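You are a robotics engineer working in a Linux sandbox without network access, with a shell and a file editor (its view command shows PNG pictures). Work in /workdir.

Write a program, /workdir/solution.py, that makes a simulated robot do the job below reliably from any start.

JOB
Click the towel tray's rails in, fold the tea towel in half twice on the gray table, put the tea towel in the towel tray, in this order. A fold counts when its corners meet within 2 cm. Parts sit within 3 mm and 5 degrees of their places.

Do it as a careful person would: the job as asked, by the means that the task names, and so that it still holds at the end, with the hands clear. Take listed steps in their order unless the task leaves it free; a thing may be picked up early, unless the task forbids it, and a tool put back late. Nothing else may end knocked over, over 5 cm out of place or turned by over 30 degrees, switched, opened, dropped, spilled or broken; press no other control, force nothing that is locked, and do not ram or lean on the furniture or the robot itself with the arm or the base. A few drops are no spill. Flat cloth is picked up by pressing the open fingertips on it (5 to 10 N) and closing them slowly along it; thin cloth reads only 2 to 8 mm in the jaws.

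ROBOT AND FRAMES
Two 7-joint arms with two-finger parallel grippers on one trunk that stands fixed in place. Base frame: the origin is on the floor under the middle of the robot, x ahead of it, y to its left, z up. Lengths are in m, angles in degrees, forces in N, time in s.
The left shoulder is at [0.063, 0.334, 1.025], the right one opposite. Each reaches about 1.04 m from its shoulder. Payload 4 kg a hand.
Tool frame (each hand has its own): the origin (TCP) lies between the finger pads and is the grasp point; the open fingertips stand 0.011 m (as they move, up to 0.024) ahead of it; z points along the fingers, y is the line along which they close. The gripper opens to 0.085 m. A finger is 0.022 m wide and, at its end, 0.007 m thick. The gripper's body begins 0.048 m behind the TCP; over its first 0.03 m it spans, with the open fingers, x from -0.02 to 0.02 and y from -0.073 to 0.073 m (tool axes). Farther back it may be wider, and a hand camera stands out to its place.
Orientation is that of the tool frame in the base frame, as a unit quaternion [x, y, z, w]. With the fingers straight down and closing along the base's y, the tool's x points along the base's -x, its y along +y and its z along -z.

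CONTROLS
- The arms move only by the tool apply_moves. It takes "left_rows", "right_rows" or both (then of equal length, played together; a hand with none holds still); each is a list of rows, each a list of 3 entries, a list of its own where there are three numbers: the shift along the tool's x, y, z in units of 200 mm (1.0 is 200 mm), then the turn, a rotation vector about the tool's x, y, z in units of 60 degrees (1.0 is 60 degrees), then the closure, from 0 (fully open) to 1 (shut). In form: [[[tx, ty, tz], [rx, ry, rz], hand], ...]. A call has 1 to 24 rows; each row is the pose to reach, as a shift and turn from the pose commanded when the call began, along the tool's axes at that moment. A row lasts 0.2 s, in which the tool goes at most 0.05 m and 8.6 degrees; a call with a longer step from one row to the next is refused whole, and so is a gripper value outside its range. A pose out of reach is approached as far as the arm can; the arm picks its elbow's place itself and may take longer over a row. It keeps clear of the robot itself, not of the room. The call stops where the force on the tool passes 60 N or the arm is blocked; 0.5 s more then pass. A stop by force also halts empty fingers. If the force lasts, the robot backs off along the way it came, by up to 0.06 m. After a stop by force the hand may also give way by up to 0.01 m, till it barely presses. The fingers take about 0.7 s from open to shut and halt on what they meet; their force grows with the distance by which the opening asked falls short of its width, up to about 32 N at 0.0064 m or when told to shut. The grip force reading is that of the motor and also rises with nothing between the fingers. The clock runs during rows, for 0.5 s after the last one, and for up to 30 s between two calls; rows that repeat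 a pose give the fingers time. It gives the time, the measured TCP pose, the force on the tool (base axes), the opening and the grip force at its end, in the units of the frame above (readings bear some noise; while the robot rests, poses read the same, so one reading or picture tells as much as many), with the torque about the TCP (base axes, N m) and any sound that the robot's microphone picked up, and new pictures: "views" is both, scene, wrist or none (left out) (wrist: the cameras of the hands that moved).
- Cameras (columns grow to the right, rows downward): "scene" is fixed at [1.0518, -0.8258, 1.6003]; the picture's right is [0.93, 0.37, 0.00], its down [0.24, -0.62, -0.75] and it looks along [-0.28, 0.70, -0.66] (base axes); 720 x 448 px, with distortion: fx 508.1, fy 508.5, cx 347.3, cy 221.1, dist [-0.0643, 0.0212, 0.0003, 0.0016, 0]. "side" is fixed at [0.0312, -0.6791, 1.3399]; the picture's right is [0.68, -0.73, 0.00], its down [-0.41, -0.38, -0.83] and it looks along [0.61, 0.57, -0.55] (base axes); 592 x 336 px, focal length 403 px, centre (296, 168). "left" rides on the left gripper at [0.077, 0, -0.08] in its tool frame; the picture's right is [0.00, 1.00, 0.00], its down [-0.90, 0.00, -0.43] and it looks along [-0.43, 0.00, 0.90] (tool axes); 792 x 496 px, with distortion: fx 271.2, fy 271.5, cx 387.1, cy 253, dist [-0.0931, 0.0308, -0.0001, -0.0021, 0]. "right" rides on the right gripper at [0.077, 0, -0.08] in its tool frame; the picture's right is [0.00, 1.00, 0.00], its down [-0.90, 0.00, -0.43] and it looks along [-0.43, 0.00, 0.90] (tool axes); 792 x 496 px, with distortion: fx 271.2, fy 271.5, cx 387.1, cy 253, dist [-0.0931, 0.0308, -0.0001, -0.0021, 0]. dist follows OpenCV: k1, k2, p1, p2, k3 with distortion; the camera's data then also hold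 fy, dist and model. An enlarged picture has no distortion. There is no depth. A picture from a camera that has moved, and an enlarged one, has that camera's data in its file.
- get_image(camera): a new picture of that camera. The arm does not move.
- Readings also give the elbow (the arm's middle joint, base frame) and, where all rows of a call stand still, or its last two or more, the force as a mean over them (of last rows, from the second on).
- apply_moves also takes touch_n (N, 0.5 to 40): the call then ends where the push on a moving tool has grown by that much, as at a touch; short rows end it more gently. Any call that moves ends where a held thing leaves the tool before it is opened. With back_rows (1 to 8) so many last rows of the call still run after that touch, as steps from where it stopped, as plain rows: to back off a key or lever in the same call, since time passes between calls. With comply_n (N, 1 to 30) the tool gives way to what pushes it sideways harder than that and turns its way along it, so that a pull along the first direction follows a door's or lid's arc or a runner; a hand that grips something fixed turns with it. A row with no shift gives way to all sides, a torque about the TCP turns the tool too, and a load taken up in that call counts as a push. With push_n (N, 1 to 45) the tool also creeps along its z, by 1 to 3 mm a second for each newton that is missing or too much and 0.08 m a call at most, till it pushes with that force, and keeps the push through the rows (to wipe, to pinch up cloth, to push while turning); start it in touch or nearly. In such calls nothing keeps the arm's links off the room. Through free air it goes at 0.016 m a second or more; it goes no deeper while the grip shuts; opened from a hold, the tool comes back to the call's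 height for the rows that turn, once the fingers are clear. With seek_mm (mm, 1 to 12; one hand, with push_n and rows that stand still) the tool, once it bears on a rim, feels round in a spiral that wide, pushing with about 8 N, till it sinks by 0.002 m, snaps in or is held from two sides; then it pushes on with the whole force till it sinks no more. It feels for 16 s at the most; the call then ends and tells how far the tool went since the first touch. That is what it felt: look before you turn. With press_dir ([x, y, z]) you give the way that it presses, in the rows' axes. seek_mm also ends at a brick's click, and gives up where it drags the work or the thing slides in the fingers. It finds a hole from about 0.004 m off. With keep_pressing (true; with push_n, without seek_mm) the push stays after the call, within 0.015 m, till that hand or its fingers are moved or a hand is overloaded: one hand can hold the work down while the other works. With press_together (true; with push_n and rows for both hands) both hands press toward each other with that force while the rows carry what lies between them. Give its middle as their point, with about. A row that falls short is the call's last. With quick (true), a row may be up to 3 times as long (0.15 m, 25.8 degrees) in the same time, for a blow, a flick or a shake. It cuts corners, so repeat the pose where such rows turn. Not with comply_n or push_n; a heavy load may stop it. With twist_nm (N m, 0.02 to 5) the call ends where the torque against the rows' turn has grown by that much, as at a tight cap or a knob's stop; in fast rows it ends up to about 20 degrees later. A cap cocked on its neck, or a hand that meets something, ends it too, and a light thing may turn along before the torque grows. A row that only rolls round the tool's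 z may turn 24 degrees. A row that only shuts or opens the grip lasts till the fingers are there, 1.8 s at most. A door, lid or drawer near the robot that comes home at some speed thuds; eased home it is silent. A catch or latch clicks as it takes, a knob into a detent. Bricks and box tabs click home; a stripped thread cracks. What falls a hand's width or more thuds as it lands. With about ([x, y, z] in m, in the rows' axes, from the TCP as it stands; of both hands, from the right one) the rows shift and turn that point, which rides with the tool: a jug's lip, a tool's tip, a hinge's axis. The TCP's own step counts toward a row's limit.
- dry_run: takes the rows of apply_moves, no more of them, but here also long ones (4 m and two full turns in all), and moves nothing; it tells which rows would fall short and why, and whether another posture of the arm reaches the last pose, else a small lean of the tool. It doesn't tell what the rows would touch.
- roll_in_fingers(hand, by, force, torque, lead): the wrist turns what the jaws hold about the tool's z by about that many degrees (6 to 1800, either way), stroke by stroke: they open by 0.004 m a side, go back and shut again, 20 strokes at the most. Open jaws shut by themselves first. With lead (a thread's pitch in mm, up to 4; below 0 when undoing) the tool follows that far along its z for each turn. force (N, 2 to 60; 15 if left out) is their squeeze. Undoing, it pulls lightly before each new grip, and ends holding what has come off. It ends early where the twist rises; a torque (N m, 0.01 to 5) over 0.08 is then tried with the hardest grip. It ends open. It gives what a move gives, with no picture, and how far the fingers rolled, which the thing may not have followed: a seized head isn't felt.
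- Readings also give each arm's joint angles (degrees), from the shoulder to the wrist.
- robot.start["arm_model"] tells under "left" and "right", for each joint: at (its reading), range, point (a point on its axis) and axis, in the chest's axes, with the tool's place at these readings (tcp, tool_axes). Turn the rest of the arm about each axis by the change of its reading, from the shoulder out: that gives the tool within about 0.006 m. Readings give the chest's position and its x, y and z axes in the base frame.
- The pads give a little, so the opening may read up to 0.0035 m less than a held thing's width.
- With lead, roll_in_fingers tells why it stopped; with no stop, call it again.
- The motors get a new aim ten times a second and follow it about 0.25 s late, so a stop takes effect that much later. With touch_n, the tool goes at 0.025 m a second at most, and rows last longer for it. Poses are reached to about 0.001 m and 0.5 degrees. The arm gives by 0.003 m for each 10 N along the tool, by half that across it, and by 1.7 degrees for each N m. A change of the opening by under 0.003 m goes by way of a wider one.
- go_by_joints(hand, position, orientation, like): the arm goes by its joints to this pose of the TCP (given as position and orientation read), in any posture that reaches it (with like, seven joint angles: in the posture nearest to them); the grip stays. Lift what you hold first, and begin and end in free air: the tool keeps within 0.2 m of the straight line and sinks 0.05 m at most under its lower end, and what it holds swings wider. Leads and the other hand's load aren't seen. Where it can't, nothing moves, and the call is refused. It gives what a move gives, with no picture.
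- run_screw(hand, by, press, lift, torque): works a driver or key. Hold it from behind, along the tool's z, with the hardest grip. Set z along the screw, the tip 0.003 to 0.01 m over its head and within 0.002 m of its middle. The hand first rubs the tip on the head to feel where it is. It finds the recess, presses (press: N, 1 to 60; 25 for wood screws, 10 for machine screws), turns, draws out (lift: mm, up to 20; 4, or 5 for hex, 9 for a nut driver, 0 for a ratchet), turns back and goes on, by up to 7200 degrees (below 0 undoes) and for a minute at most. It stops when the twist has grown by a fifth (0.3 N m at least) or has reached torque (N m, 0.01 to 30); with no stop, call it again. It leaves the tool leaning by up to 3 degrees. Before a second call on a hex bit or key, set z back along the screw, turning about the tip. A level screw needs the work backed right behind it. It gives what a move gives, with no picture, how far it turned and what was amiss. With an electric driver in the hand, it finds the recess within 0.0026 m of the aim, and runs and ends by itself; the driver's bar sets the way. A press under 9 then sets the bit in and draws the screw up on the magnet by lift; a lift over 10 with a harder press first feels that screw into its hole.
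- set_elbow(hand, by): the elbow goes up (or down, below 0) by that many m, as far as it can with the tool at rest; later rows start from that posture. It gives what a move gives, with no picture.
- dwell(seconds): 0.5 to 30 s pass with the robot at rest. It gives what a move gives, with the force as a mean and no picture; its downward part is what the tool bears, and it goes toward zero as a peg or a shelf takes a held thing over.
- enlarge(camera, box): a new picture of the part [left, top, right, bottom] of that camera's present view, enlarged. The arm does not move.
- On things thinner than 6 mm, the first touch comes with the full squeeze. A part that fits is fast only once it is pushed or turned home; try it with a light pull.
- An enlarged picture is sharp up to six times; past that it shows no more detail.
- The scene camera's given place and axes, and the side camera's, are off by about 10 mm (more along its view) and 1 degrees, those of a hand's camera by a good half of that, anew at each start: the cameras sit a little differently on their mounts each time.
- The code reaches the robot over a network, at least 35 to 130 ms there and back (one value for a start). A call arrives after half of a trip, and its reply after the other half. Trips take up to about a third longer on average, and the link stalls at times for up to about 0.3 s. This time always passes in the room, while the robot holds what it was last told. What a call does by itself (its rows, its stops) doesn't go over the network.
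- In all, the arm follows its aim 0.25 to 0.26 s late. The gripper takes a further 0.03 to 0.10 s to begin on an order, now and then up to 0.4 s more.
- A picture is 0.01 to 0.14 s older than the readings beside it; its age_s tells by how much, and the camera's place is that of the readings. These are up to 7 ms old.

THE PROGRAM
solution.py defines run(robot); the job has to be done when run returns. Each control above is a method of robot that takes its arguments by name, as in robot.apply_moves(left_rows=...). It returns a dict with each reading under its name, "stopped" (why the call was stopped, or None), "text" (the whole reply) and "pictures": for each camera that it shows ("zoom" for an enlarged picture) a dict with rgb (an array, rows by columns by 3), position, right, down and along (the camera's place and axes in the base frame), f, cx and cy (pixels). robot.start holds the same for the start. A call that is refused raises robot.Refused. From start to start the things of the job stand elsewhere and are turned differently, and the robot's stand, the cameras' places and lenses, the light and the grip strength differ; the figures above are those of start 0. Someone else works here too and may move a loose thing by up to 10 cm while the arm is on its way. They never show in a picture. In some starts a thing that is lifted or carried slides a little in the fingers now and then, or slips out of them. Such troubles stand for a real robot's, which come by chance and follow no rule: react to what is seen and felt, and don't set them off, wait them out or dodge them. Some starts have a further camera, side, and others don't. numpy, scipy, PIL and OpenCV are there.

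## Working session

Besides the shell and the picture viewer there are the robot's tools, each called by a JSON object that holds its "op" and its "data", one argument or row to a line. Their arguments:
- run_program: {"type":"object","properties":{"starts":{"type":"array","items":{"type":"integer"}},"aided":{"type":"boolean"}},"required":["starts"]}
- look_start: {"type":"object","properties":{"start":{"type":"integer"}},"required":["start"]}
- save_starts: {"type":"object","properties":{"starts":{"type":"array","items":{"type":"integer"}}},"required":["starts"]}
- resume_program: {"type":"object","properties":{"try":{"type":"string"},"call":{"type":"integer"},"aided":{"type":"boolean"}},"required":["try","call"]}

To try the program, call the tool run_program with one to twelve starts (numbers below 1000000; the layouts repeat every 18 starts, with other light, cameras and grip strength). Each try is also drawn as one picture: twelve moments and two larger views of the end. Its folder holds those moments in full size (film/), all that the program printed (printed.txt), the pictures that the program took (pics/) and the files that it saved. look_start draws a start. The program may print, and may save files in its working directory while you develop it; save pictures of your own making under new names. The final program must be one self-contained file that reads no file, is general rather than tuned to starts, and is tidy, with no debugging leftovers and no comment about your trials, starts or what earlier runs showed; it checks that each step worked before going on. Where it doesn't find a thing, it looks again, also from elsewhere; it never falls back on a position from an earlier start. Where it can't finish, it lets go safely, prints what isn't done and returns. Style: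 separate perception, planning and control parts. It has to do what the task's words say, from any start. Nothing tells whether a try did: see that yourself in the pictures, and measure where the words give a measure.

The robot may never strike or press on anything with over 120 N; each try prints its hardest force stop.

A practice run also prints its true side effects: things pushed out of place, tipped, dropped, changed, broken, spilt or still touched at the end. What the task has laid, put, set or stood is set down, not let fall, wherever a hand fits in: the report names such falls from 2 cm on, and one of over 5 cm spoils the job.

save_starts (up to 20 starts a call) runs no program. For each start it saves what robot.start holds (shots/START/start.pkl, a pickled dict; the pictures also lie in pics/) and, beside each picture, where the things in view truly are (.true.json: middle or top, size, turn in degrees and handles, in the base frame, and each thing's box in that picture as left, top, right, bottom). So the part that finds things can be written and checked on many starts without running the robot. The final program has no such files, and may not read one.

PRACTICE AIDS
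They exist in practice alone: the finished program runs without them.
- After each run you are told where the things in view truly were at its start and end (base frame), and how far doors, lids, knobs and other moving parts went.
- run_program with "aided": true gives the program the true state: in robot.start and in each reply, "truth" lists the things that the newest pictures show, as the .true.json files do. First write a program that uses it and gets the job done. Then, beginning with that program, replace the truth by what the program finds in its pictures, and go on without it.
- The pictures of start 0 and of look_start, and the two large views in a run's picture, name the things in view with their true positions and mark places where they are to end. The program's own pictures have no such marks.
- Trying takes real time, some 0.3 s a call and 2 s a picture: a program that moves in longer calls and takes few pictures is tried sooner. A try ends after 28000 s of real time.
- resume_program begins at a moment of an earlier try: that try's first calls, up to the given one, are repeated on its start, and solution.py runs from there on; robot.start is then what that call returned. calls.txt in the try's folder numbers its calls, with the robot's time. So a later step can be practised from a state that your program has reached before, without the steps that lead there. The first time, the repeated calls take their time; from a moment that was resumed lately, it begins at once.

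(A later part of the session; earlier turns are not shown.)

{"op": "run_program", "data": {
  "starts": [37,38,39,40,42,44,45,46,47,48,52,53],
  "aided": true
}}

```text
start 37: the program ran to its end; ended at 688 s after 334 calls; force stops 0; side effects: none; picture: runs/078_start37/film.png
truly, at the start (base frame, m): long rail middle [0.679, 0.36, 0.757], turned -79.0 degrees; long rail middle [0.746, 0.425, 0.757], turned 91.0 degrees; short rail middle [0.714, 0.175, 0.757], turned -15.0 degrees; short rail middle [0.766, -0.222, 0.757], turned 22.0 degrees; tea towel middle [0.777, 0.004, 0.758], its own corners [[0.686, 0.104, 0.741], [0.706, -0.051, 0.741], [0.901, -0.075, 0.742], [0.873, 0.133, 0.742]], 23% lying open; gray table top [0.845, -0.075, 0.74], turned -90.0 degrees; towel tray top [0.71, -0.45, 0.749], turned -90.0 degrees; door lever middle [0.339, 0.522, 1.021], turned to -0.0 degrees (shut 0.0, open 40.0); towel tray middle [0.71, -0.45, 0.747], turned -90.0 degrees
truly, at the end (base frame, m): long rail middle [0.702, -0.579, 0.766], turned 90.0 degrees; long rail middle [0.704, -0.329, 0.766], turned -90.0 degrees; short rail middle [0.853, -0.455, 0.766], turned -90.0 degrees; short rail middle [0.553, -0.452, 0.766], turned 90.0 degrees; tea towel middle [0.708, 0.025, 0.742], its own corners [[0.932, 0.113, 0.743], [0.476, 0.102, 0.734], [0.471, 0.098, 0.734], [0.932, 0.108, 0.741]], 51% lying open; gray table top [0.845, -0.075, 0.74], turned -90.0 degrees; towel tray top [0.703, -0.454, 0.749], turned -90.0 degrees; door lever middle [0.339, 0.522, 1.021], turned to -0.0 degrees (shut 0.0, open 40.0); towel tray middle [0.703, -0.454, 0.747], turned -90.0 degrees
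truly, parts that move: door lever turns from 0 (shut) to 40 (open) degrees: -0 at the start, -0 to -0 on the way, -0 at the end
Towel: stopped in row 12 (left hand): the arm was blocked (upper arm on something outside); the commanded pose is now the measured one; looking again.
Towel: a pose was out of reach; looking again.
Not done: the rails are in, but the towel does not lie folded twice in the tray (it is not folded twice).

start 38: the program ran to its end; ended at 1918 s after 1027 calls; force stops 0; side effects: panel door lever is still touched; picture: runs/078_start38/film.png
truly, at the start (base frame, m): long rail middle [0.68, 0.41, 0.757], turned -96.0 degrees; long rail middle [0.699, 0.221, 0.757], turned -91.0 degrees; short rail middle [0.692, 0.325, 0.757], turned -10.0 degrees; short rail middle [0.707, -0.215, 0.757], turned -22.0 degrees; tea towel middle [0.777, 0.004, 0.758], its own corners [[0.686, 0.104, 0.741], [0.706, -0.051, 0.741], [0.901, -0.075, 0.742], [0.873, 0.133, 0.742]], 23% lying open; gray table top [0.845, -0.075, 0.74], turned -90.0 degrees; towel tray top [0.71, -0.45, 0.749], turned -90.0 degrees; door lever middle [0.339, 0.522, 1.021], turned to -0.0 degrees (shut 0.0, open 40.0); towel tray middle [0.71, -0.45, 0.747], turned -90.0 degrees
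truly, at the end (base frame, m): long rail middle [0.711, -0.311, 0.766], turned -90.0 degrees; long rail middle [0.71, -0.561, 0.766], turned -90.0 degrees; short rail middle [0.861, -0.436, 0.766], turned -90.0 degrees; short rail middle [0.561, -0.435, 0.766], turned -90.0 degrees; tea towel middle [0.711, 0.025, 0.742], its own corners [[0.947, 0.108, 0.743], [0.481, 0.103, 0.736], [0.475, 0.098, 0.735], [0.939, 0.104, 0.741]], 51% lying open; gray table top [0.845, -0.075, 0.74], turned -90.0 degrees; towel tray top [0.711, -0.436, 0.749], turned -90.0 degrees; door lever middle [0.339, 0.522, 1.021], turned to -0.0 degrees (shut 0.0, open 40.0); towel tray middle [0.711, -0.436, 0.747], turned -90.0 degrees
truly, parts that move: door lever turns from 0 (shut) to 40 (open) degrees: -0 at the start, -0 to -0 on the way, -0 at the end
Rails: a rail went in without a click, and is being turned over; looking again.
Rails: a rail went in without a click, and is being turned over; looking again.
Towel: stopped in row 12 (left hand): the arm was blocked (upper arm on something outside); the commanded pose is now the measured one; looking again.
Towel: a pose was out of reach; looking again.
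Not done: the rails are in, but the towel does not lie folded twice in the tray (it is not folded twice).

start 39: the program ran to its end; ended at 1489 s after 643 calls; force stops 0; side effects: none; picture: runs/078_start39/film.png
truly, at the start (base frame, m): long rail middle [0.653, 0.45, 0.757], turned -92.0 degrees; long rail middle [0.679, 0.349, 0.757], turned -76.0 degrees; short rail middle [0.649, 0.167, 0.757], turned -29.0 degrees; short rail middle [0.662, -0.142, 0.757], turned 168.0 degrees; tea towel middle [0.777, 0.004, 0.758], its own corners [[0.686, 0.104, 0.741], [0.706, -0.05, 0.741], [0.901, -0.075, 0.742], [0.873, 0.134, 0.742]], 23% lying open; gray table top [0.845, -0.075, 0.74], turned -90.0 degrees; towel tray top [0.71, -0.45, 0.749], turned -90.0 degrees; door lever middle [0.339, 0.522, 1.021], turned to -0.0 degrees (shut 0.0, open 40.0); towel tray middle [0.71, -0.45, 0.747], turned -90.0 degrees
truly, at the end (base frame, m): long rail middle [0.706, -0.32, 0.766], turned 91.0 degrees; long rail middle [0.71, -0.57, 0.766], turned 91.0 degrees; short rail middle [0.858, -0.442, 0.766], turned -89.0 degrees; short rail middle [0.558, -0.447, 0.766], turned 91.0 degrees; tea towel middle [0.654, 0.165, 0.734], its own corners [[0.874, 0.257, 0.743], [0.485, 0.235, 0.662], [0.494, 0.242, 0.667], [0.878, 0.257, 0.741]], 44% lying open; gray table top [0.845, -0.075, 0.74], turned -90.0 degrees; towel tray top [0.708, -0.445, 0.749], turned -89.0 degrees; door lever middle [0.339, 0.522, 1.021], turned to -0.0 degrees (shut 0.0, open 40.0); towel tray middle [0.708, -0.445, 0.747], turned -89.0 degrees
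truly, parts that move: door lever turns from 0 (shut) to 40 (open) degrees: -0 at the start, -0 to -0 on the way, -0 at the end
Rails: stopped in row 8 (right hand): the held thing left the tool; the commanded pose is now the measured one; looking again.
Towel: the strip does not lie straight; looking again.
Towel: the towel would not lie flat; looking again.
Not done: the rails are in, but the towel does not lie folded twice in the tray (it is not folded twice).

start 40: the program ran to its end; ended at 2642 s after 1366 calls; force stops 0; side effects: none; picture: runs/078_start40/film.png
truly, at the start (base frame, m): long rail middle [0.662, 0.304, 0.757], turned 90.0 degrees; long rail middle [0.663, 0.438, 0.757], turned -64.0 degrees; short rail middle [0.65, 0.546, 0.757], turned -9.0 degrees; short rail middle [0.636, -0.14, 0.757], turned -147.0 degrees; tea towel middle [0.777, 0.104, 0.758], its own corners [[0.686, 0.204, 0.741], [0.706, 0.049, 0.741], [0.901, 0.025, 0.742], [0.873, 0.233, 0.742]], 23% lying open; gray table top [0.845, 0.025, 0.74], turned -90.0 degrees; towel tray top [0.71, -0.35, 0.749], turned -90.0 degrees; door lever middle [0.339, 0.622, 1.021], turned to -0.0 degrees (shut 0.0, open 40.0)
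truly, at the end (base frame, m): long rail middle [0.706, -0.478, 0.766], turned 90.0 degrees; long rail middle [0.705, -0.228, 0.766], turned 90.0 degrees; short rail middle [0.855, -0.352, 0.766], turned -90.0 degrees; short rail middle [0.555, -0.354, 0.766], turned 90.0 degrees; tea towel middle [0.707, -0.35, 0.753], its own corners [[0.577, -0.274, 0.75], [0.608, -0.27, 0.75], [0.612, -0.267, 0.75], [0.576, -0.28, 0.752]], 27% lying open; gray table top [0.845, 0.025, 0.74], turned -90.0 degrees; towel tray top [0.705, -0.353, 0.749], turned -90.0 degrees; towel tray middle [0.705, -0.353, 0.747], turned -90.0 degrees; door lever middle [0.339, 0.622, 1.021], turned to -0.0 degrees (shut 0.0, open 40.0)
truly, parts that move: door lever turns from 0 (shut) to 40 (open) degrees: -0 at the start, -0 to -0 on the way, -0 at the end
Rails: stopped in row 11 (right hand): the held thing left the tool; the commanded pose is now the measured one; looking again.
Rails: a rail went in without a click, and is being turned over; looking again.
Rails: stopped in row 7 (right hand): the held thing left the tool; the commanded pose is now the measured one; looking again.
Rails: the fingers met something on the way down to a rail; looking again.
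Rails: stopped in row 8 (left hand): the held thing left the tool; the commanded pose is now the measured one; looking again.
Rails: a rail went in without a click, and is being turned over; looking again.
Rails: stopped in row 8 (right hand): the held thing left the tool; the commanded pose is now the measured one; looking again.
Rails: stopped in row 14 (right hand): the held thing left the tool; the commanded pose is now the measured one; looking again.
Rails: a rail went in without a click, and is being turned over; looking again.
Rails: stopped in row 8 (right hand): the held thing left the tool; the commanded pose is now the measured one; looking again.
Rails: a rail went in without a click, and is being turned over; looking again.
Towel: the towel would not lie flat; looking again.
Done: the rails are clicked in and the towel lies in the tray, folded twice.

start 42: the program ran to its end; ended at 1799 s after 815 calls; force stops 0; side effects: none; picture: runs/078_start42/film.png
truly, at the start (base frame, m): long rail middle [0.74, 0.465, 0.757], turned -94.0 degrees; long rail middle [0.693, 0.347, 0.757], turned -94.0 degrees; short rail middle [0.657, 0.51, 0.757], turned -177.0 degrees; short rail middle [0.714, -0.13, 0.757], turned 175.0 degrees; tea towel middle [0.745, 0.076, 0.759], its own corners [[0.638, 0.167, 0.741], [0.664, 0.018, 0.741], [0.866, -0.025, 0.741], [0.804, 0.213, 0.741]], 24% lying open; gray table top [0.845, 0.025, 0.74], turned -90.0 degrees; towel tray top [0.71, -0.35, 0.749], turned -90.0 degrees; towel tray middle [0.71, -0.35, 0.747], turned -90.0 degrees; door lever middle [0.339, 0.622, 1.021], turned to -0.0 degrees (shut 0.0, open 40.0)
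truly, at the end (base frame, m): long rail middle [0.702, -0.222, 0.766], turned 91.0 degrees; long rail middle [0.705, -0.471, 0.766], turned 91.0 degrees; short rail middle [0.853, -0.345, 0.766], turned 91.0 degrees; short rail middle [0.553, -0.348, 0.766], turned 91.0 degrees; tea towel middle [0.716, -0.347, 0.753], its own corners [[0.59, -0.275, 0.751], [0.606, -0.266, 0.752], [0.606, -0.269, 0.75], [0.598, -0.276, 0.755]], 26% lying open; gray table top [0.845, 0.025, 0.74], turned -90.0 degrees; towel tray top [0.703, -0.346, 0.749], turned -89.0 degrees; towel tray middle [0.703, -0.346, 0.747], turned -89.0 degrees; door lever middle [0.339, 0.622, 1.021], turned to -0.0 degrees (shut 0.0, open 40.0)
truly, parts that move: door lever turns from 0 (shut) to 40 (open) degrees: -0 at the start, -0 to -0 on the way, -0 at the end
Rails: stopped in row 12 (right hand): the held thing left the tool; the commanded pose is now the measured one; looking again.
Rails: stopped in row 7 (right hand): the held thing left the tool; the commanded pose is now the measured one; looking again.
Rails: a rail went in without a click, and is being turned over; looking again.
Towel: the towel would not lie flat; looking again.
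Done: the rails are clicked in and the towel lies in the tray, folded twice.

start 44: the program ran to its end; ended at 1065 s after 508 calls; force stops 0; side effects: none; picture: runs/078_start44/film.png
truly, at the start (base frame, m): long rail middle [0.657, 0.399, 0.757], turned -96.0 degrees; long rail middle [0.731, 0.301, 0.757], turned 77.0 degrees; short rail middle [0.729, 0.208, 0.757], turned -171.0 degrees; short rail middle [0.74, -0.211, 0.757], turned 157.0 degrees; tea towel middle [0.777, 0.004, 0.758], its own corners [[0.686, 0.104, 0.741], [0.706, -0.051, 0.741], [0.901, -0.075, 0.742], [0.873, 0.133, 0.742]], 23% lying open; gray table top [0.845, -0.075, 0.74], turned -90.0 degrees; towel tray top [0.71, -0.45, 0.749], turned -90.0 degrees; door lever middle [0.339, 0.522, 1.021], turned to -0.0 degrees (shut 0.0, open 40.0); towel tray middle [0.71, -0.45, 0.747], turned -90.0 degrees
truly, at the end (base frame, m): long rail middle [0.708, -0.321, 0.766], turned 90.0 degrees; long rail middle [0.707, -0.571, 0.766], turned -90.0 degrees; short rail middle [0.858, -0.446, 0.766], turned 90.0 degrees; short rail middle [0.558, -0.446, 0.766], turned 90.0 degrees; tea towel middle [0.712, 0.02, 0.742], its own corners [[0.946, 0.101, 0.741], [0.48, 0.102, 0.739], [0.474, 0.099, 0.739], [0.924, 0.078, 0.741]], 50% lying open; gray table top [0.845, -0.075, 0.74], turned -90.0 degrees; towel tray top [0.708, -0.446, 0.749], turned -90.0 degrees; door lever middle [0.339, 0.522, 1.021], turned to -0.0 degrees (shut 0.0, open 40.0); towel tray middle [0.708, -0.446, 0.747], turned -90.0 degrees
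truly, parts that move: door lever turns from 0 (shut) to 40 (open) degrees: -0 at the start, -0 to -0 on the way, -0 at the end
Rails: stopped in row 24 (right hand): the held thing left the tool; the commanded pose is now the measured one; looking again.
Towel: stopped in row 12 (left hand): the arm was blocked (upper arm on something outside); the commanded pose is now the measured one; looking again.
Towel: a pose was out of reach; looking again.
Not done: the rails are in, but the towel does not lie folded twice in the tray (it is not folded twice).

start 45: the program ran to its end; ended at 1253 s after 528 calls; force stops 0; side effects: none; picture: runs/078_start45/film.png
truly, at the start (base frame, m): long rail middle [0.663, 0.345, 0.757], turned -95.0 degrees; long rail middle [0.735, 0.421, 0.757], turned -104.0 degrees; short rail middle [0.651, 0.189, 0.757], turned -161.0 degrees; short rail middle [0.766, -0.289, 0.757], turned 180.0 degrees; tea towel middle [0.777, 0.004, 0.758], its own corners [[0.686, 0.104, 0.741], [0.706, -0.051, 0.741], [0.901, -0.075, 0.742], [0.873, 0.133, 0.742]], 23% lying open; gray table top [0.845, -0.075, 0.74], turned -90.0 degrees; towel tray top [0.71, -0.45, 0.749], turned -90.0 degrees; door lever middle [0.339, 0.522, 1.021], turned to -0.0 degrees (shut 0.0, open 40.0); towel tray middle [0.71, -0.45, 0.747], turned -90.0 degrees
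truly, at the end (base frame, m): long rail middle [0.707, -0.576, 0.766], turned -90.0 degrees; long rail middle [0.708, -0.326, 0.766], turned 90.0 degrees; short rail middle [0.857, -0.451, 0.766], turned 90.0 degrees; short rail middle [0.557, -0.45, 0.766], turned 90.0 degrees; tea towel middle [0.766, 0.047, 0.742], its own corners [[0.688, 0.317, 0.741], [0.545, -0.127, 0.741], [0.865, -0.225, 0.741], [0.945, 0.222, 0.741]], 94% lying open; gray table top [0.845, -0.075, 0.74], turned -90.0 degrees; towel tray top [0.707, -0.451, 0.749], turned -90.0 degrees; door lever middle [0.339, 0.522, 1.021], turned to -0.0 degrees (shut 0.0, open 40.0); towel tray middle [0.707, -0.451, 0.747], turned -90.0 degrees
truly, parts that move: door lever turns from 0 (shut) to 40 (open) degrees: -0 at the start, -0 to -0 on the way, -0 at the end
Towel: the towel would not lie flat; looking again.
Towel: the towel would not lie flat; looking again.
Not done: the rails are in, but the towel does not lie folded twice in the tray (it is not folded twice).

start 46: the program ran to its end; ended at 1502 s after 635 calls; force stops 0; side effects: none; picture: runs/078_start46/film.png
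truly, at the start (base frame, m): long rail middle [0.753, 0.423, 0.757], turned -91.0 degrees; long rail middle [0.684, 0.317, 0.757], turned 95.0 degrees; short rail middle [0.761, 0.392, 0.757], turned 0.0 degrees; short rail middle [0.757, -0.173, 0.757], turned -5.0 degrees; tea towel middle [0.777, 0.104, 0.758], its own corners [[0.686, 0.204, 0.741], [0.706, 0.049, 0.741], [0.901, 0.025, 0.742], [0.873, 0.233, 0.742]], 23% lying open; gray table top [0.845, 0.025, 0.74], turned -90.0 degrees; towel tray top [0.71, -0.35, 0.749], turned -90.0 degrees; towel tray middle [0.71, -0.35, 0.747], turned -90.0 degrees; door lever middle [0.339, 0.622, 1.021], turned to -0.0 degrees (shut 0.0, open 40.0)
truly, at the end (base frame, m): long rail middle [0.705, -0.225, 0.766], turned 90.0 degrees; long rail middle [0.706, -0.475, 0.766], turned -90.0 degrees; short rail middle [0.855, -0.349, 0.766], turned -90.0 degrees; short rail middle [0.555, -0.351, 0.766], turned -90.0 degrees; tea towel middle [0.747, 0.1, 0.742], its own corners [[0.631, 0.343, 0.741], [0.539, -0.105, 0.741], [0.868, -0.14, 0.741], [0.889, 0.302, 0.741]], 91% lying open; gray table top [0.845, 0.025, 0.74], turned -90.0 degrees; towel tray top [0.705, -0.35, 0.749], turned -90.0 degrees; towel tray middle [0.705, -0.35, 0.747], turned -90.0 degrees; door lever middle [0.339, 0.622, 1.021], turned to -0.0 degrees (shut 0.0, open 40.0)
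truly, parts that move: door lever turns from 0 (shut) to 40 (open) degrees: -0 at the start, -0 to -0 on the way, -0 at the end
Towel: the towel would not lie flat; looking again.
Towel: the towel would not lie flat; looking again.
Not done: the rails are in, but the towel does not lie folded twice in the tray (it is not folded twice).

start 47: the program ran to its end; ended at 1647 s after 740 calls; force stops 0; side effects: none; picture: runs/078_start47/film.png
truly, at the start (base frame, m): long rail middle [0.689, 0.142, 0.757], turned 93.0 degrees; long rail middle [0.761, 0.393, 0.757], turned 75.0 degrees; short rail middle [0.658, 0.256, 0.757], turned -11.0 degrees; short rail middle [0.734, -0.243, 0.757], turned 158.0 degrees; tea towel middle [0.777, 0.004, 0.758], its own corners [[0.686, 0.104, 0.741], [0.706, -0.051, 0.741], [0.901, -0.075, 0.742], [0.873, 0.133, 0.742]], 23% lying open; gray table top [0.845, -0.075, 0.74], turned -90.0 degrees; towel tray top [0.71, -0.45, 0.749], turned -90.0 degrees; door lever middle [0.339, 0.522, 1.021], turned to -0.0 degrees (shut 0.0, open 40.0); towel tray middle [0.71, -0.45, 0.747], turned -90.0 degrees
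truly, at the end (base frame, m): long rail middle [0.705, -0.576, 0.766], turned 90.0 degrees; long rail middle [0.706, -0.326, 0.766], turned -90.0 degrees; short rail middle [0.856, -0.451, 0.766], turned 90.0 degrees; short rail middle [0.556, -0.45, 0.766], turned 90.0 degrees; tea towel middle [0.743, 0.042, 0.742], its own corners [[0.625, 0.298, 0.741], [0.546, -0.161, 0.741], [0.877, -0.191, 0.741], [0.919, 0.231, 0.741]], 94% lying open; gray table top [0.845, -0.075, 0.74], turned -90.0 degrees; towel tray top [0.706, -0.451, 0.749], turned -90.0 degrees; towel tray middle [0.706, -0.451, 0.747], turned -90.0 degrees
truly, parts that move: door lever turns from 0 (shut) to 40 (open) degrees: -0 at the start, -0 to -0 on the way, -0 at the end
Rails: stopped in row 17 (right hand): the held thing left the tool; the commanded pose is now the measured one; looking again.
Rails: stopped in row 10 (right hand): the held thing left the tool; the commanded pose is now the measured one; looking again.
Rails: stopped in row 9 (right hand): the held thing left the tool; the commanded pose is now the measured one; looking again.
Towel: the towel would not lie flat; looking again.
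Towel: the towel would not lie flat; looking again.
Not done: the rails are in, but the towel does not lie folded twice in the tray (it is not folded twice).

start 48: the program ran to its end; ended at 2261 s after 1055 calls; force stops 0; side effects: none; picture: runs/078_start48/film.png
truly, at the start (base frame, m): long rail middle [0.662, 0.322, 0.757], turned 80.0 degrees; long rail middle [0.659, 0.385, 0.757], turned -85.0 degrees; short rail middle [0.751, 0.247, 0.757], turned 167.0 degrees; short rail middle [0.661, -0.105, 0.757], turned -119.0 degrees; tea towel middle [0.777, 0.054, 0.758], its own corners [[0.686, 0.154, 0.741], [0.706, -0.001, 0.741], [0.901, -0.025, 0.742], [0.873, 0.183, 0.742]], 23% lying open; gray table top [0.845, -0.025, 0.74], turned -90.0 degrees; towel tray top [0.71, -0.4, 0.749], turned -90.0 degrees; door lever middle [0.339, 0.572, 1.021], turned to -0.0 degrees (shut 0.0, open 40.0)
truly, at the end (base frame, m): long rail middle [0.7, -0.523, 0.766], turned -89.0 degrees; long rail middle [0.696, -0.273, 0.766], turned -89.0 degrees; short rail middle [0.848, -0.396, 0.766], turned -89.0 degrees; short rail middle [0.548, -0.4, 0.766], turned 91.0 degrees; tea towel middle [0.695, 0.023, 0.742], its own corners [[0.529, 0.267, 0.743], [0.531, -0.206, 0.741], [0.86, -0.18, 0.741], [0.862, 0.245, 0.743]], 95% lying open; gray table top [0.845, -0.025, 0.74], turned -90.0 degrees; towel tray top [0.698, -0.398, 0.749], turned -89.0 degrees; towel tray middle [0.698, -0.398, 0.747], turned -89.0 degrees; door lever middle [0.339, 0.572, 1.021], turned to -0.0 degrees (shut 0.0, open 40.0)
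truly, parts that move: door lever turns from 0 (shut) to 40 (open) degrees: -0 at the start, -0 to -0 on the way, -0 at the end
Rails: stopped in row 15 (right hand): the held thing left the tool; the commanded pose is now the measured one; looking again.
Rails: stopped in row 7 (right hand): the held thing left the tool; the commanded pose is now the measured one; looking again.
Rails: stopped in row 11 (right hand): the held thing left the tool; the commanded pose is now the measured one; looking again.
Rails: stopped in row 21 (right hand): the held thing left the tool; the commanded pose is now the measured one; looking again.
Rails: a rail was hemmed in; looking again.
Rails: a rail went in without a click, and is being turned over; looking again.
Rails: stopped in row 7 (right hand): the held thing left the tool; the commanded pose is now the measured one; looking again.
Towel: the towel would not lie flat; looking again.
Towel: the towel would not lie flat; looking again.
Not done: the rails are in, but the towel does not lie folded twice in the tray (it is not folded twice).

start 52: the program ran to its end; ended at 1618 s after 680 calls; force stops 0; side effects: none; picture: runs/078_start52/film.png
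truly, at the start (base frame, m): long rail middle [0.715, 0.478, 0.757], turned 77.0 degrees; long rail middle [0.706, 0.293, 0.757], turned -88.0 degrees; short rail middle [0.698, 0.332, 0.757], turned 3.0 degrees; short rail middle [0.715, -0.06, 0.757], turned 168.0 degrees; tea towel middle [0.777, 0.104, 0.758], its own corners [[0.686, 0.204, 0.741], [0.706, 0.049, 0.741], [0.901, 0.025, 0.742], [0.873, 0.233, 0.742]], 23% lying open; gray table top [0.845, 0.025, 0.74], turned -90.0 degrees; towel tray top [0.71, -0.35, 0.749], turned -90.0 degrees; door lever middle [0.339, 0.622, 1.021], turned to -0.0 degrees (shut 0.0, open 40.0)
truly, at the end (base frame, m): long rail middle [0.708, -0.251, 0.766], turned 87.0 degrees; long rail middle [0.693, -0.501, 0.766], turned -93.0 degrees; short rail middle [0.85, -0.385, 0.766], turned 87.0 degrees; short rail middle [0.551, -0.367, 0.766], turned 87.0 degrees; tea towel middle [0.659, 0.232, 0.735], its own corners [[0.874, 0.325, 0.742], [0.482, 0.305, 0.668], [0.487, 0.308, 0.668], [0.88, 0.324, 0.741]], 44% lying open; gray table top [0.845, 0.025, 0.74], turned -90.0 degrees; towel tray top [0.7, -0.376, 0.749], turned -93.0 degrees; towel tray middle [0.7, -0.376, 0.747], turned -93.0 degrees; door lever middle [0.339, 0.622, 1.021], turned to -0.0 degrees (shut 0.0, open 40.0)
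truly, parts that move: door lever turns from 0 (shut) to 40 (open) degrees: -0 at the start, -0 to -0 on the way, -0 at the end
Towel: the strip does not lie straight; looking again.
Towel: the towel would not lie flat; looking again.
Not done: the rails are in, but the towel does not lie folded twice in the tray (it is not folded twice).

start 53: the program ran to its end; ended at 1069 s after 532 calls; force stops 0; side effects: none; picture: runs/078_start53/film.png
truly, at the start (base frame, m): long rail middle [0.663, 0.469, 0.757], turned 77.0 degrees; long rail middle [0.706, 0.255, 0.757], turned -80.0 degrees; short rail middle [0.625, 0.347, 0.757], turned 12.0 degrees; short rail middle [0.724, -0.122, 0.757], turned -156.0 degrees; tea towel middle [0.777, 0.104, 0.758], its own corners [[0.686, 0.204, 0.741], [0.706, 0.049, 0.741], [0.901, 0.025, 0.742], [0.873, 0.233, 0.742]], 23% lying open; gray table top [0.845, 0.025, 0.74], turned -90.0 degrees; towel tray top [0.71, -0.35, 0.749], turned -90.0 degrees; towel tray middle [0.71, -0.35, 0.747], turned -90.0 degrees; door lever middle [0.339, 0.622, 1.021], turned to -0.0 degrees (shut 0.0, open 40.0)
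truly, at the end (base frame, m): long rail middle [0.705, -0.232, 0.766], turned -89.0 degrees; long rail middle [0.709, -0.482, 0.766], turned -89.0 degrees; short rail middle [0.857, -0.354, 0.766], turned 91.0 degrees; short rail middle [0.557, -0.36, 0.766], turned -89.0 degrees; tea towel middle [0.709, -0.352, 0.752], its own corners [[0.591, -0.273, 0.755], [0.593, -0.275, 0.751], [0.594, -0.274, 0.75], [0.594, -0.275, 0.757]], 26% lying open; gray table top [0.845, 0.025, 0.74], turned -90.0 degrees; towel tray top [0.707, -0.357, 0.749], turned -89.0 degrees; towel tray middle [0.707, -0.357, 0.747], turned -89.0 degrees; door lever middle [0.339, 0.622, 1.021], turned to -0.0 degrees (shut 0.0, open 40.0)
truly, parts that move: door lever turns from 0 (shut) to 40 (open) degrees: -0 at the start, -0 to -0 on the way, -0 at the end
Rails: stopped in row 7 (right hand): the held thing left the tool; the commanded pose is now the measured one; looking again.
Rails: stopped in row 7 (right hand): the held thing left the tool; the commanded pose is now the measured one; looking again.
Rails: the fingers missed a rail; looking again.
Done: the rails are clicked in and the towel lies in the tray, folded twice.
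```

```bash
cd /workdir; ./tws $(cd runs; ls -d 078_*) | cut -c1-330
```

```text
078_start37 m0.94 m0.92 
  01 32 12 32 32s 32 12
  p291 f0 [0.472 0.468 0.339 0.329 0.575 0.578] rag 0.007 open 0.96 
  p305 f1 [0.483 0.473 0.174 0.171 0.508 0.508] rag 0.008 gap 6 
  p314 f1 [0.177 0.174 0.474 0.457 0.508 0.486] rag 0.007 gap 6 
     JAWS[0.0504,0.0498] true [[932,113,743],[476,102,734],[471,98,734],[932,108,741]] 
  ## Towel: stopped in row 12 (left hand): the arm was blocked (upper arm on something outside); the commanded pose is now the measured one; looking again. 
  ## Towel: a pose was out of reach; looking again.  
078_start38 m0.94 m0.93 
  01 12 32 01 12
  p984 f0 [0.47  0.473 0.34  0.335 0.584 0.575] rag 0.007 open 0.98 
  p998 f1 [0.465 0.474 0.169 0.171 0.504 0.494] rag 0.013 gap 9 
  p1007 f1 [0.172 0.172 0.482 0.457 0.494 0.506] rag 0.015 gap 9 
     JAWS[0.0504,0.0504] true [[947,108,743],[481,103,736],[475,98,735],[939,104,741]] 
  ## Towel: stopped in row 12 (left hand): the arm was blocked (upper arm on something outside); the commanded pose is now the measured one; looking again. 
  ## Towel: a pose was out of reach; looking again.  
078_start39 m0.96 m0.92 
  01 32 12 32 12s 12 01 01s 01 03 32 12
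  p363 f0 [0.477 0.477 0.336 0.331 0.581 0.583] rag 0.008 open 1.0 
  p376 f1 [0.48  0.478 0.167 0.171 0.509 0.506] rag 0.007 gap 6 
  p385 f1 [0.17  0.172 0.487 0.472 0.509 0.51 ] rag 0.007 gap 7 
  ## Towel: the strip does not lie straight; looking again. 
  ## Towel: the towel would not lie flat; looking again. 01 32 01 32 01 32 01 32 01 32 01 32 01 32 01 32 01 32 01 32 01 32 01 32 01 32 01 32 01 32 01 32 
  p634 f0 [0.172 0.172 0.394 0.39  0.423 0.433] rag 0.005 open 0.44
078_start40 
  ## Towel: the towel would not lie flat; looking again. m0.94 m0.94 
  01 32 12 01 32 32s 32 32s 32 03 03s 01 32 32s 32 32s 32 32s 32 32s 32 32s 32 32s 32 32s 32 32s 32 32s 32 32s 32 32s 32 32s 32
  p1278 f0 [0.47  0.477 0.342 0.333 0.578 0.585] rag 0.005 open 0.99 
  p1290 f1 [0.468 0.462 0.173 0.168 0.506 0.485] rag 0.018 gap 3 
  p1299 f1 [0.174 0.176 0.468 0.458 0.485 0.504] rag 0.020 gap 3 
     JAWS[0.0029,0.0024] true [[929,162,766],[478,160,742],[477,156,742],[931,160,764]] 
     far[[0.778,0.008],[0.763,0.164]][[0.758,0.0],[0.764,0.168]] true [[763,162,744],[517,160,976],[516,156,980],[764,160,741]] 
  p1321 f2 [0.178 0.175 0.234 0.229 0.294 0.288] rag 0.013 gap 21 [[17,-7,-5],[0,0,0],[3,-2,1],[18,-9,-8]] 
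  p1328 f2 [0.178 0.176 0.227 0.229 0.287 0.29 ] rag 0.018 gap 21 [[16,-8,-6],[0,0,0],[2,-2,1],[17,-9,-9]] 
  p1365 f2 [0.161 0.155 0.249 0.244 0.296 0.289] rag 0.011 gap 38 [[-31,-4,0],[0,0,0],[4,3,0],[-32,-10,2]]  
078_start42 
  ## Towel: the towel would not lie flat; looking again. m0.96 m0.94 
  01 32 12 03 32 32s 32 03 32 32s 32 03 02 01 32 32s 32 12 01 32 02 32s 32 12 12s 12 12s 12 12s 12 32 32s 32 32s 32 03 13 03 01 32
  p740 f0 [0.468 0.476 0.338 0.338 0.58  0.581] rag 0.009 open 0.98 
  p754 f1 [0.477 0.473 0.168 0.173 0.502 0.507] rag 0.010 gap 7 
  p763 f1 [0.173 0.174 0.478 0.46  0.505 0.496] rag 0.012 gap 9 
     JAWS[0.0026,0.0022] true [[936,172,742],[475,166,743],[475,157,743],[934,167,741]] 
     far[[0.769,-0.004],[0.759,0.191]][[0.766,0.006],[0.759,0.178]] true [[760,171,743],[519,166,981],[518,157,984],[759,167,741]] 
  p784 f2 [0.18  0.174 0.242 0.239 0.3   0.298] rag 0.007 gap 11 [[8,2,-2],[0,0,0],[2,-8,0],[7,-1,-4]] 
  p791 f2 [0.176 0.174 0.25  0.242 0.304 0.3  ] rag 0.009 gap 11 [[7,2,-2],[0,0,0],[1,-8,0],[6,-1,-4]] 
  p814 f2 [0.171 0.169 0.235 0.222 0.279 0.29 ] rag 0.013 gap 18 [[-16,-9,-1],[0,0,0],[0,-3,-2],[-8,-10,3]]  
078_start44 m0.92 m0.91 
  32 01 12 32 32s 32 32s 32 03 32s 32 03 12 03 13 01 03 02 32 13 02
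  p467 f0 [0.474 0.478 0.339 0.331 0.588 0.576] rag 0.007 open 0.98 
  p480 f1 [0.469 0.475 0.168 0.174 0.5   0.503] rag 0.005 gap 32 
  p489 f1 [0.173 0.175 0.481 0.473 0.511 0.504] rag 0.006 gap 31 
     JAWS[0.0501,0.05] true [[946,101,741],[480,102,739],[474,99,739],[924,78,741]] 
  ## Towel: stopped in row 12 (left hand): the arm was blocked (upper arm on something outside); the commanded pose is now the measured one; looking again. 
  ## Towel: a pose was out of reach; looking again.  
078_start45 
  ## Towel: the towel would not lie flat; looking again. 
  ## Towel: the towel would not lie flat; looking again. 32 01 12 32 32s 32 03 02 01 32 03 03s 03 03s 03 03s 03 03s 03 03s 03 03s 03 03s 03 03s 03 03s 03 03s 03 03s 03 03s 03 03s 03 03s 03 03s 03 03s 03 03s 03 03s 03 03s 03 03s 03 03s 03 03s 03 03s 03 03s 03 03s 03 03s 03 03s 
  p527 f0 [0.458 0.449 0.339 0.237 0.564 0.503] rag 0.027 open 0.94
078_start46 
  ## Towel: the towel would not lie flat; looking again. 
  ## Towel: the towel would not lie flat; looking again. 01 32 12 01 01s 01 12 13 32 32s 32 32s 32 03 01 32 32s 32 32s 32 12 32s 32 03 12 32 32s 32 03 32 32s 32 32 03 32 12 02 12s 12 01 32 32s 32 13 03 03s 03 03s 03 03s 03 03s 03 03s 03 03s 03 03s 03 03s 03 03s 03 03s 
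  p634 f0 [0.461 0.451 0.337 0.272 0.543 0.552] rag 0.016 open 0.91
078_start47 
  ## Towel: the towel would not lie flat; looking again. 
  ## Towel: the towel would not lie flat; looking again. 01 12 32 01 12 32 32s 32 12 32s 32 12 12s 12 12s 12 12s 12 12s 12 32 32s 32 12 13 32 32s 32 03 32s 32 03 03 32 32s 32 13 03 01 32 02 32s 32 02 01 32 32s 32 03 03s 03 03s 03 03s 03 03s 03 03s 03 03s 03 03s 03 03s 
  p739 f0 [0.462 0.454 0.333 0.284 0.565 0.539] rag 0.012 open 0.94
078_start48 
  ## Towel: the towel would not lie flat; looking again. 
  ## Towel: the towel would not lie flat; looking again. 01 32 12 01 01s 01 32 12 32s 32 01 32s 32 01 32 01s 01 32 02 32s 32 32s 32 02 01 32 32s 32 02 32 32s 32 32 32s 32 02 01 32 32s 32 32s 32 12 12s 12 32 12s 12 32 32s 32 02 01 32 32s 32 32s 32 12 32 32s 32 02 01 
  p1047 f0 [0.432 0.448 0.316 0.337 0.562 0.532] rag 0.028 open 0.88
078_start52 m0.92 m0.92 
  01 32 12 01 32 32s 32 32s 32 12 03 32 12 03 32 32s 32 03 13 03s 03 01 32
  p396 f0 [0.469 0.478 0.337 0.339 0.577 0.587] rag 0.009 open 0.97 
  p409 f1 [0.478 0.474 0.169 0.171 0.503 0.508] rag 0.010 gap 5 
  p418 f1 [0.169 0.178 0.488 0.476 0.516 0.508] rag 0.009 gap 6 
  ## Towel: the strip does not lie straight; looking again. 
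  ## Towel: the towel would not lie flat; looking again. 32 01 32 01 32 01 32 01 32 01 32 01 32 01 32 01 32 01 32 01 32 01 32 01 32 01 32 01 32 01 32 01 
  p671 f0 [0.174 0.174 0.387 0.391 0.42  0.433] rag 0.012 open 0.44
078_start53 m0.95 m0.92 
  01 32 12 01 32 01s 01 32 02
  p456 f0 [0.471 0.477 0.332 0.339 0.587 0.575] rag 0.007 open 0.97 
  p470 f1 [0.486 0.476 0.169 0.171 0.507 0.513] rag 0.008 gap 7 
  p479 f1 [0.173 0.178 0.484 0.464 0.496 0.515] rag 0.011 gap 8 
     JAWS[0.0022,0.0025] true [[934,160,761],[474,157,744],[469,153,744],[934,156,756]] 
     far[[0.757,-0.01],[0.756,0.154]][[0.76,-0.002],[0.757,0.166]] true [[756,163,743],[519,157,985],[518,153,993],[753,159,741]] 
  p501 f2 [0.176 0.173 0.248 0.245 0.305 0.3  ] rag 0.006 gap 11 [[0,0,-7],[0,0,0],[3,-2,0],[-3,-4,-9]] 
  p508 f2 [0.17  0.173 0.251 0.245 0.3   0.303] rag 0.009 gap 11 [[1,0,-7],[0,0,0],[3,-1,0],[-3,-3,-9]] 
  p531 f2 [0.161 0.177 0.236 0.237 0.286 0.295] rag 0.022 gap 7 [[-2,2,4],[0,0,0],[1,1,-1],[1,0,6]]  
```

```bash
cd /workdir && ./sp 6 300 078_start45:0,1,2,3,4,5,6,7,8,9,10,11,12,13,14,15,16,17,18,19,20,21,22,23,24,25,26,27,28,29
```

```text
(no output)
```

View /workdir/v/m.png

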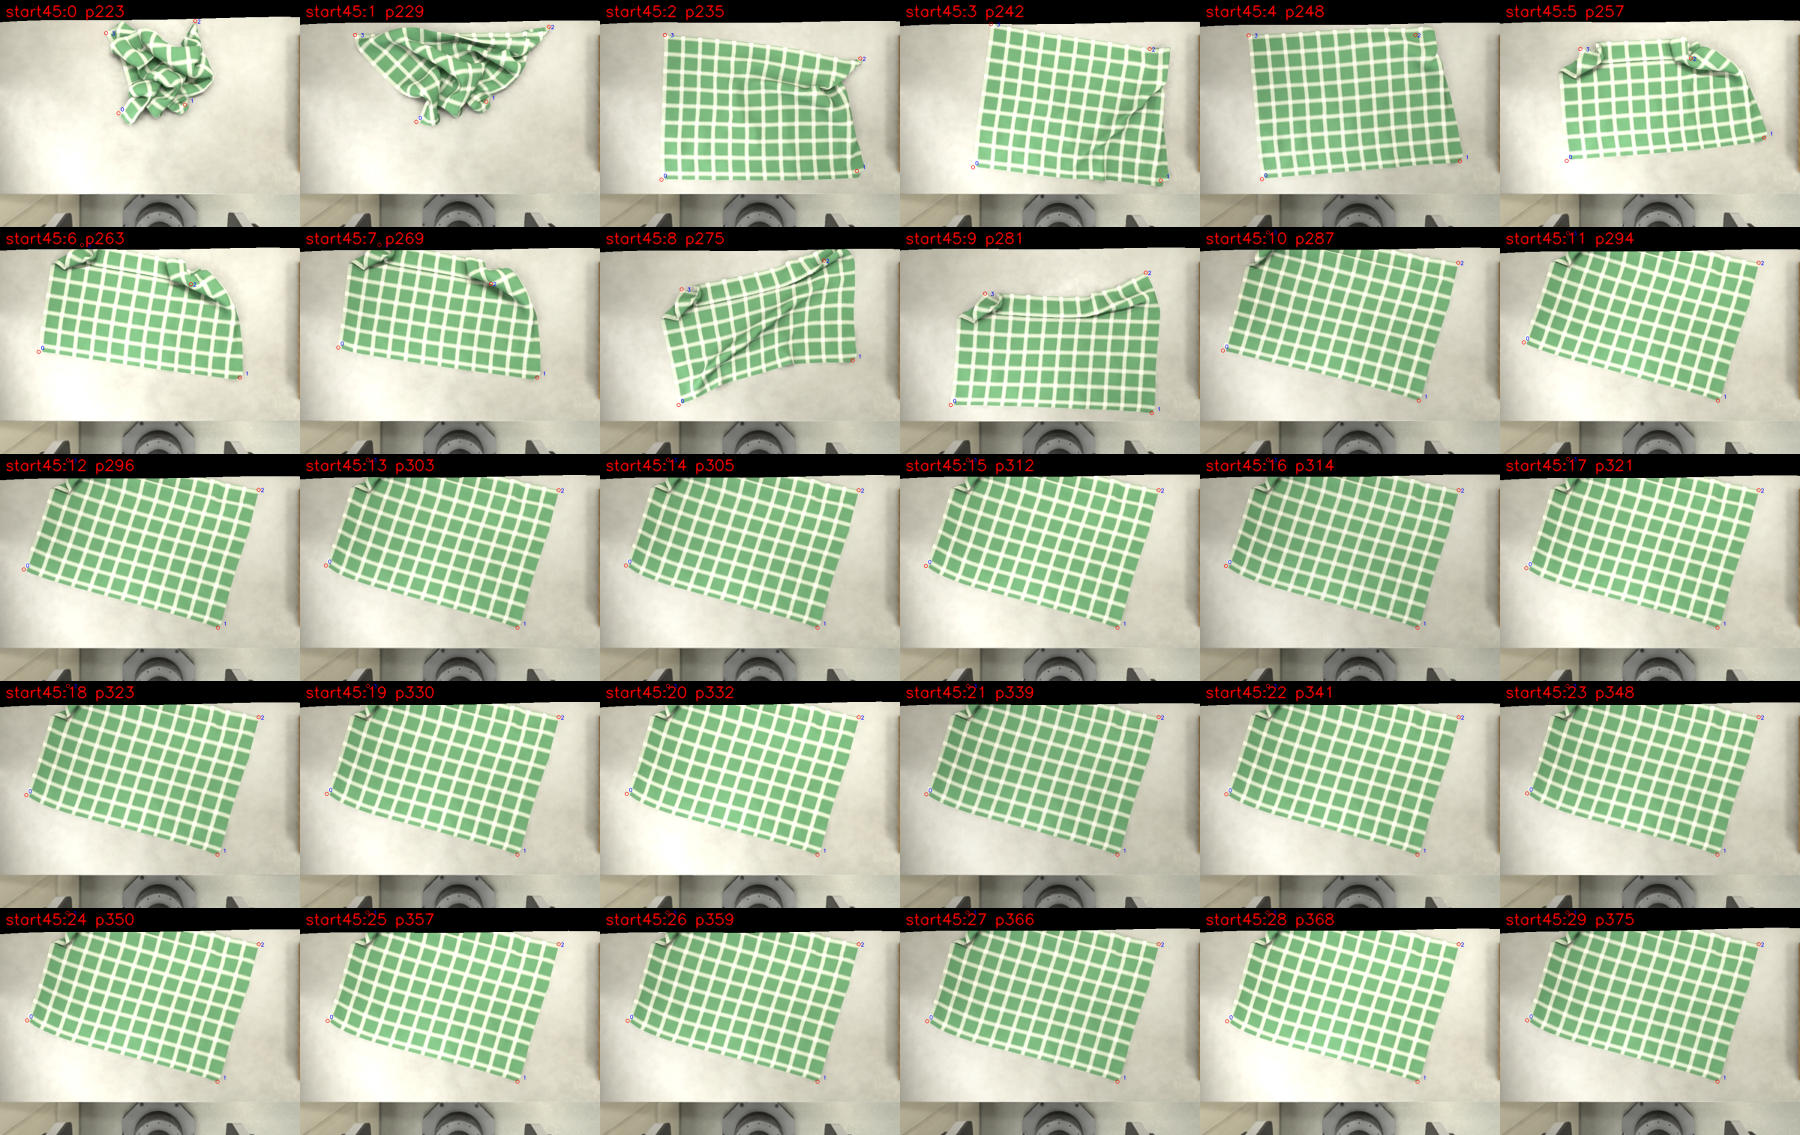

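```bash
cd /workdir && cat show pk dev/lib.py | head -80; ./lg 078_start37 "^3[12][0-9] " 420 | tail -14
```

```text
#!/usr/bin/env python
# sh RUN [cols width] [numbers...] : ortho montage of top views
import sys; sys.path.insert(0,'/workdir/dev')
from lib import *
fs=sorted(glob.glob(f'/workdir/runs/{sys.argv[1]}/p*.pkl'))
if len(sys.argv)>4: fs=[f for f in fs if str(int(f.split('/p')[-1].split('_')[0])) in sys.argv[4:]]
ims=[]
for f in fs:
    v=view(f); ims.append(ortho(v) if v.p['cam'] in HANDS and v.axes[2,2]<-0.9 and v.origin[2]>0.95 and v.p['f']<400 and v.origin[1]>-0.2 else v.p['rgb'][:,:,::-1].copy())
mo.mont(ims,int(sys.argv[2]),int(sys.argv[3]),'/workdir/v/m.png',[f.split('/')[-1][:-4] for f in fs])
#!/usr/bin/env python
# pk RUN:num ... : close ortho views of the packet
import sys; sys.path.insert(0,'/workdir/dev')
from lib import *
ims=[];names=[]
for a in sys.argv[3:]:
    r,n=a.split(':'); f=glob.glob(f'/workdir/runs/{r}/p{int(n):03d}_*.pkl')[0]; v=view(f); s=find_towel(v); x,y=s.middle
    ims.append(ortho(v,x-0.15,x+0.15,y-0.12,y+0.12,0.0005)); names.append(a)
mo.mont(ims,int(sys.argv[1]),int(sys.argv[2]),'/workdir/v/m.png',names)
import sys,pickle,glob,os,time,importlib
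src=''.join(open(f).read() for f in sorted(glob.glob('/workdir/src/*.py')))
open('/tmp/sol.py','w').write(src); sys.path[:0]=['/tmp','/workdir/dev']
from sol import *
import sol, mo
np.set_printoptions(precision=3,suppress=True,linewidth=200)
def pic(f):
    p=pickle.load(open(f,'rb'))
    if p['rgb'].ndim<3: p['rgb']=cv2.imdecode(p['rgb'],1)[:,:,::-1].copy()
    return p
def view(f):
    p=pic(f); v=View(p,p.get('gap',0.085) if p['cam'] in HANDS else None,p.get('mount',np.zeros(6))); v.p=p; return v

def truth_towel(v):
    for x in v.p.get('truth') or []:
        if x['name']=='tea towel': return x
def ortho(v,x0=0.45,x1=0.97,y0=-0.3,y1=0.42,cell=0.001,h=0.002,mark=True):
    X,Y=np.meshgrid(np.arange(x1,x0,-cell),np.arange(y1,y0,-cell),indexing='ij')
    px,seen=v.project(np.dstack([X,Y,np.full_like(X,TABLE_Z+h)]))
    im=cv2.remap(v.p['rgb'][:,:,::-1],px,None,cv2.INTER_CUBIC)*seen[...,None].astype(np.uint8)
    im=np.ascontiguousarray(im)
    t=truth_towel(v)
    if t and mark:
        for i,c in enumerate(t['own_corners']):
            c=np.array(c); c=v.origin+(c-v.origin)*(TABLE_Z+h-v.origin[2])/(c[2]-v.origin[2])
            p=(int(round((y1-c[1])/cell)),int(round((x1-c[0])/cell))); cv2.circle(im,p,4,(0,0,255),1,cv2.LINE_AA); cv2.putText(im,str(i),(p[0]+5+8*(i%2),p[1]-5+10*(i//2)),0,0.4,(255,0,0),1,cv2.LINE_AA)
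    return im
316 t=645/800  L [0.5795,0.3299,1.0402] F[0.2,0.4,-0.1] g0.0851 
317 t=651/803  L [0.7197,0.2001,1.08] F[-0.5,-0.5,-0.2] g0.0851 
318 t=657/807  R [0.7204,-0.2,1.0805] F[1.1,-0.1,-0.4] g0.0853 
319 t=659/808  L [0.4585,0.0978,0.8823] F[0.4,-0.1,-0.2] g0.0504 | R [0.4593,-0.0444,0.8797] F[0.5,0.0,0.1] g0.0498 
320 t=663/811  L [0.4503,0.0914,0.771] F[-0.3,0.6,0.0] g0.0504 | R [0.4469,-0.0405,0.7596] F[0.6,1.0,0.4] g0.0498 ['the left upper arm leant on something,up to 67 N','heard: thud','hardest press of base,trunk or arm so far: 66 N','stopped in row 12 (left hand): the arm was blocked (upper arm on something outside); the commanded pose is now the measured one']
321 get_image left 
322 t=665/814  L [0.4334,0.0936,0.7744] F[1.0,0.2,-0.2] g0.0504 | R [0.4375,-0.0559,0.761] F[0.3,0.1,-0.6] g0.0498 ['the left upper arm leant on something,up to 57 N','heard: thud','hardest press of base,trunk or arm so far: 66 N','stopped in row 3 (left hand): the arm was blocked (upper arm on something outside); the commanded pose is now the measured one']
323 t=667/816  L [0.4223,0.096,0.7768] F[-0.6,0.5,0.0] g0.0504 | R [0.4321,-0.0677,0.7621] F[-0.4,0.3,0.2] g0.0498 ['the left upper arm leant on something,up to 59 N','heard: thud','hardest press of base,trunk or arm so far: 66 N','stopped in row 3 (left hand): the arm was blocked (upper arm on something outside); the commanded pose is now the measured one']
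324 t=669/817  L [0.4089,0.0968,0.7795] F[-0.3,-0.7,0.3] g0.0504 | R [0.4243,-0.0805,0.7641] F[-0.2,-0.6,0.1] g0.0498 ['the left upper arm leant on something,up to 57 N','hardest press of base,trunk or arm so far: 66 N','stopped in row 3 (left hand): the arm was blocked (upper arm on something outside); the commanded pose is now the measured one']
325 t=671/818  L [0.3991,0.1008,0.7821] F[1.0,0.1,-0.9] g0.0504 | R [0.416,-0.0937,0.7644] F[0.0,-0.4,0.8] g0.0498 ['the left upper arm leant on something,up to 59 N','heard: thud','hardest press of base,trunk or arm so far: 66 N','stopped in row 3 (left hand): the arm was blocked (upper arm on something outside); the commanded pose is now the measured one']
326 t=672/819  L [0.412,0.1007,0.8595] F[0.8,-0.1,-0.7] g0.0853 | R [0.4241,-0.1061,0.8572] F[0.2,0.6,-0.8] g0.0852 ['right hand out of reach,approached as far as the arm can: row 3 (row 3: joint 4 at its end (1 is at the shoulder); short by 0.004 m and 1.0 degrees)','hardest press of base,trunk or arm so far: 66 N']
327 t=675/821  L [0.3894,0.1317,0.8641] F[0.0,-0.7,-0.7] g0.0853 | R [0.4106,-0.1309,0.8581] F[-1.0,0.3,0.5] g0.0852 ['right hand out of reach,approached as far as the arm can: row 3 (row 3: joint 4,7 at its end (1 is at the shoulder); short by 0.016 m and 0.0 degree','the left forearm leant on something,up to 59 N','hardest press of base,trunk or arm so far: 66 N']
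328 t=677/822  L [0.3855,0.1285,0.8655] F[-0.2,1.2,0.4] g0.0853 | R [0.4092,-0.1306,0.8595] F[-0.8,-0.8,-0.2] g0.0852 ['right hand out of reach,approached as far as the arm can: row 1 (row 1: joint 4,7 at its end (1 is at the shoulder); short by 0.009 m and 1.0 degree','the left forearm leant on something,up to 68 N','hardest press of base,trunk or arm so far: 67 N','stopped in row 2 (left hand): the arm was blocked 
329 t=678/823  L [0.3699,0.1297,0.8688] F[-0.1,-0.8,0.3] g0.0853 | R [0.4031,-0.1445,0.8595] F[-1.0,0.1,-0.1] g0.0852 ['right hand out of reach,approached as far as the arm can: row 2 (row 2: joint 4,7 at its end (1 is at the shoulder); short by 0.02 m and 0.0 degrees','the left forearm leant on something,up to 50 N','hardest press of base,trunk or arm so far: 67 N','stopped in row 3 (left hand): the arm was blocked 
```

```bash
cd /workdir && ls runs/078_start40/*.pkl | sed 's/.*\/p//' | sort -n | tail -14 | tr '\n' ' '
```

```text
1270_left.pkl 1272_left.pkl 1278_left.pkl 1281_left.pkl 1282_right.pkl 1290_left.pkl 1299_left.pkl 1307_left.pkl 1310_left.pkl 1311_right.pkl 1321_left.pkl 1328_left.pkl 1358_left.pkl 1365_right.pkl 
```

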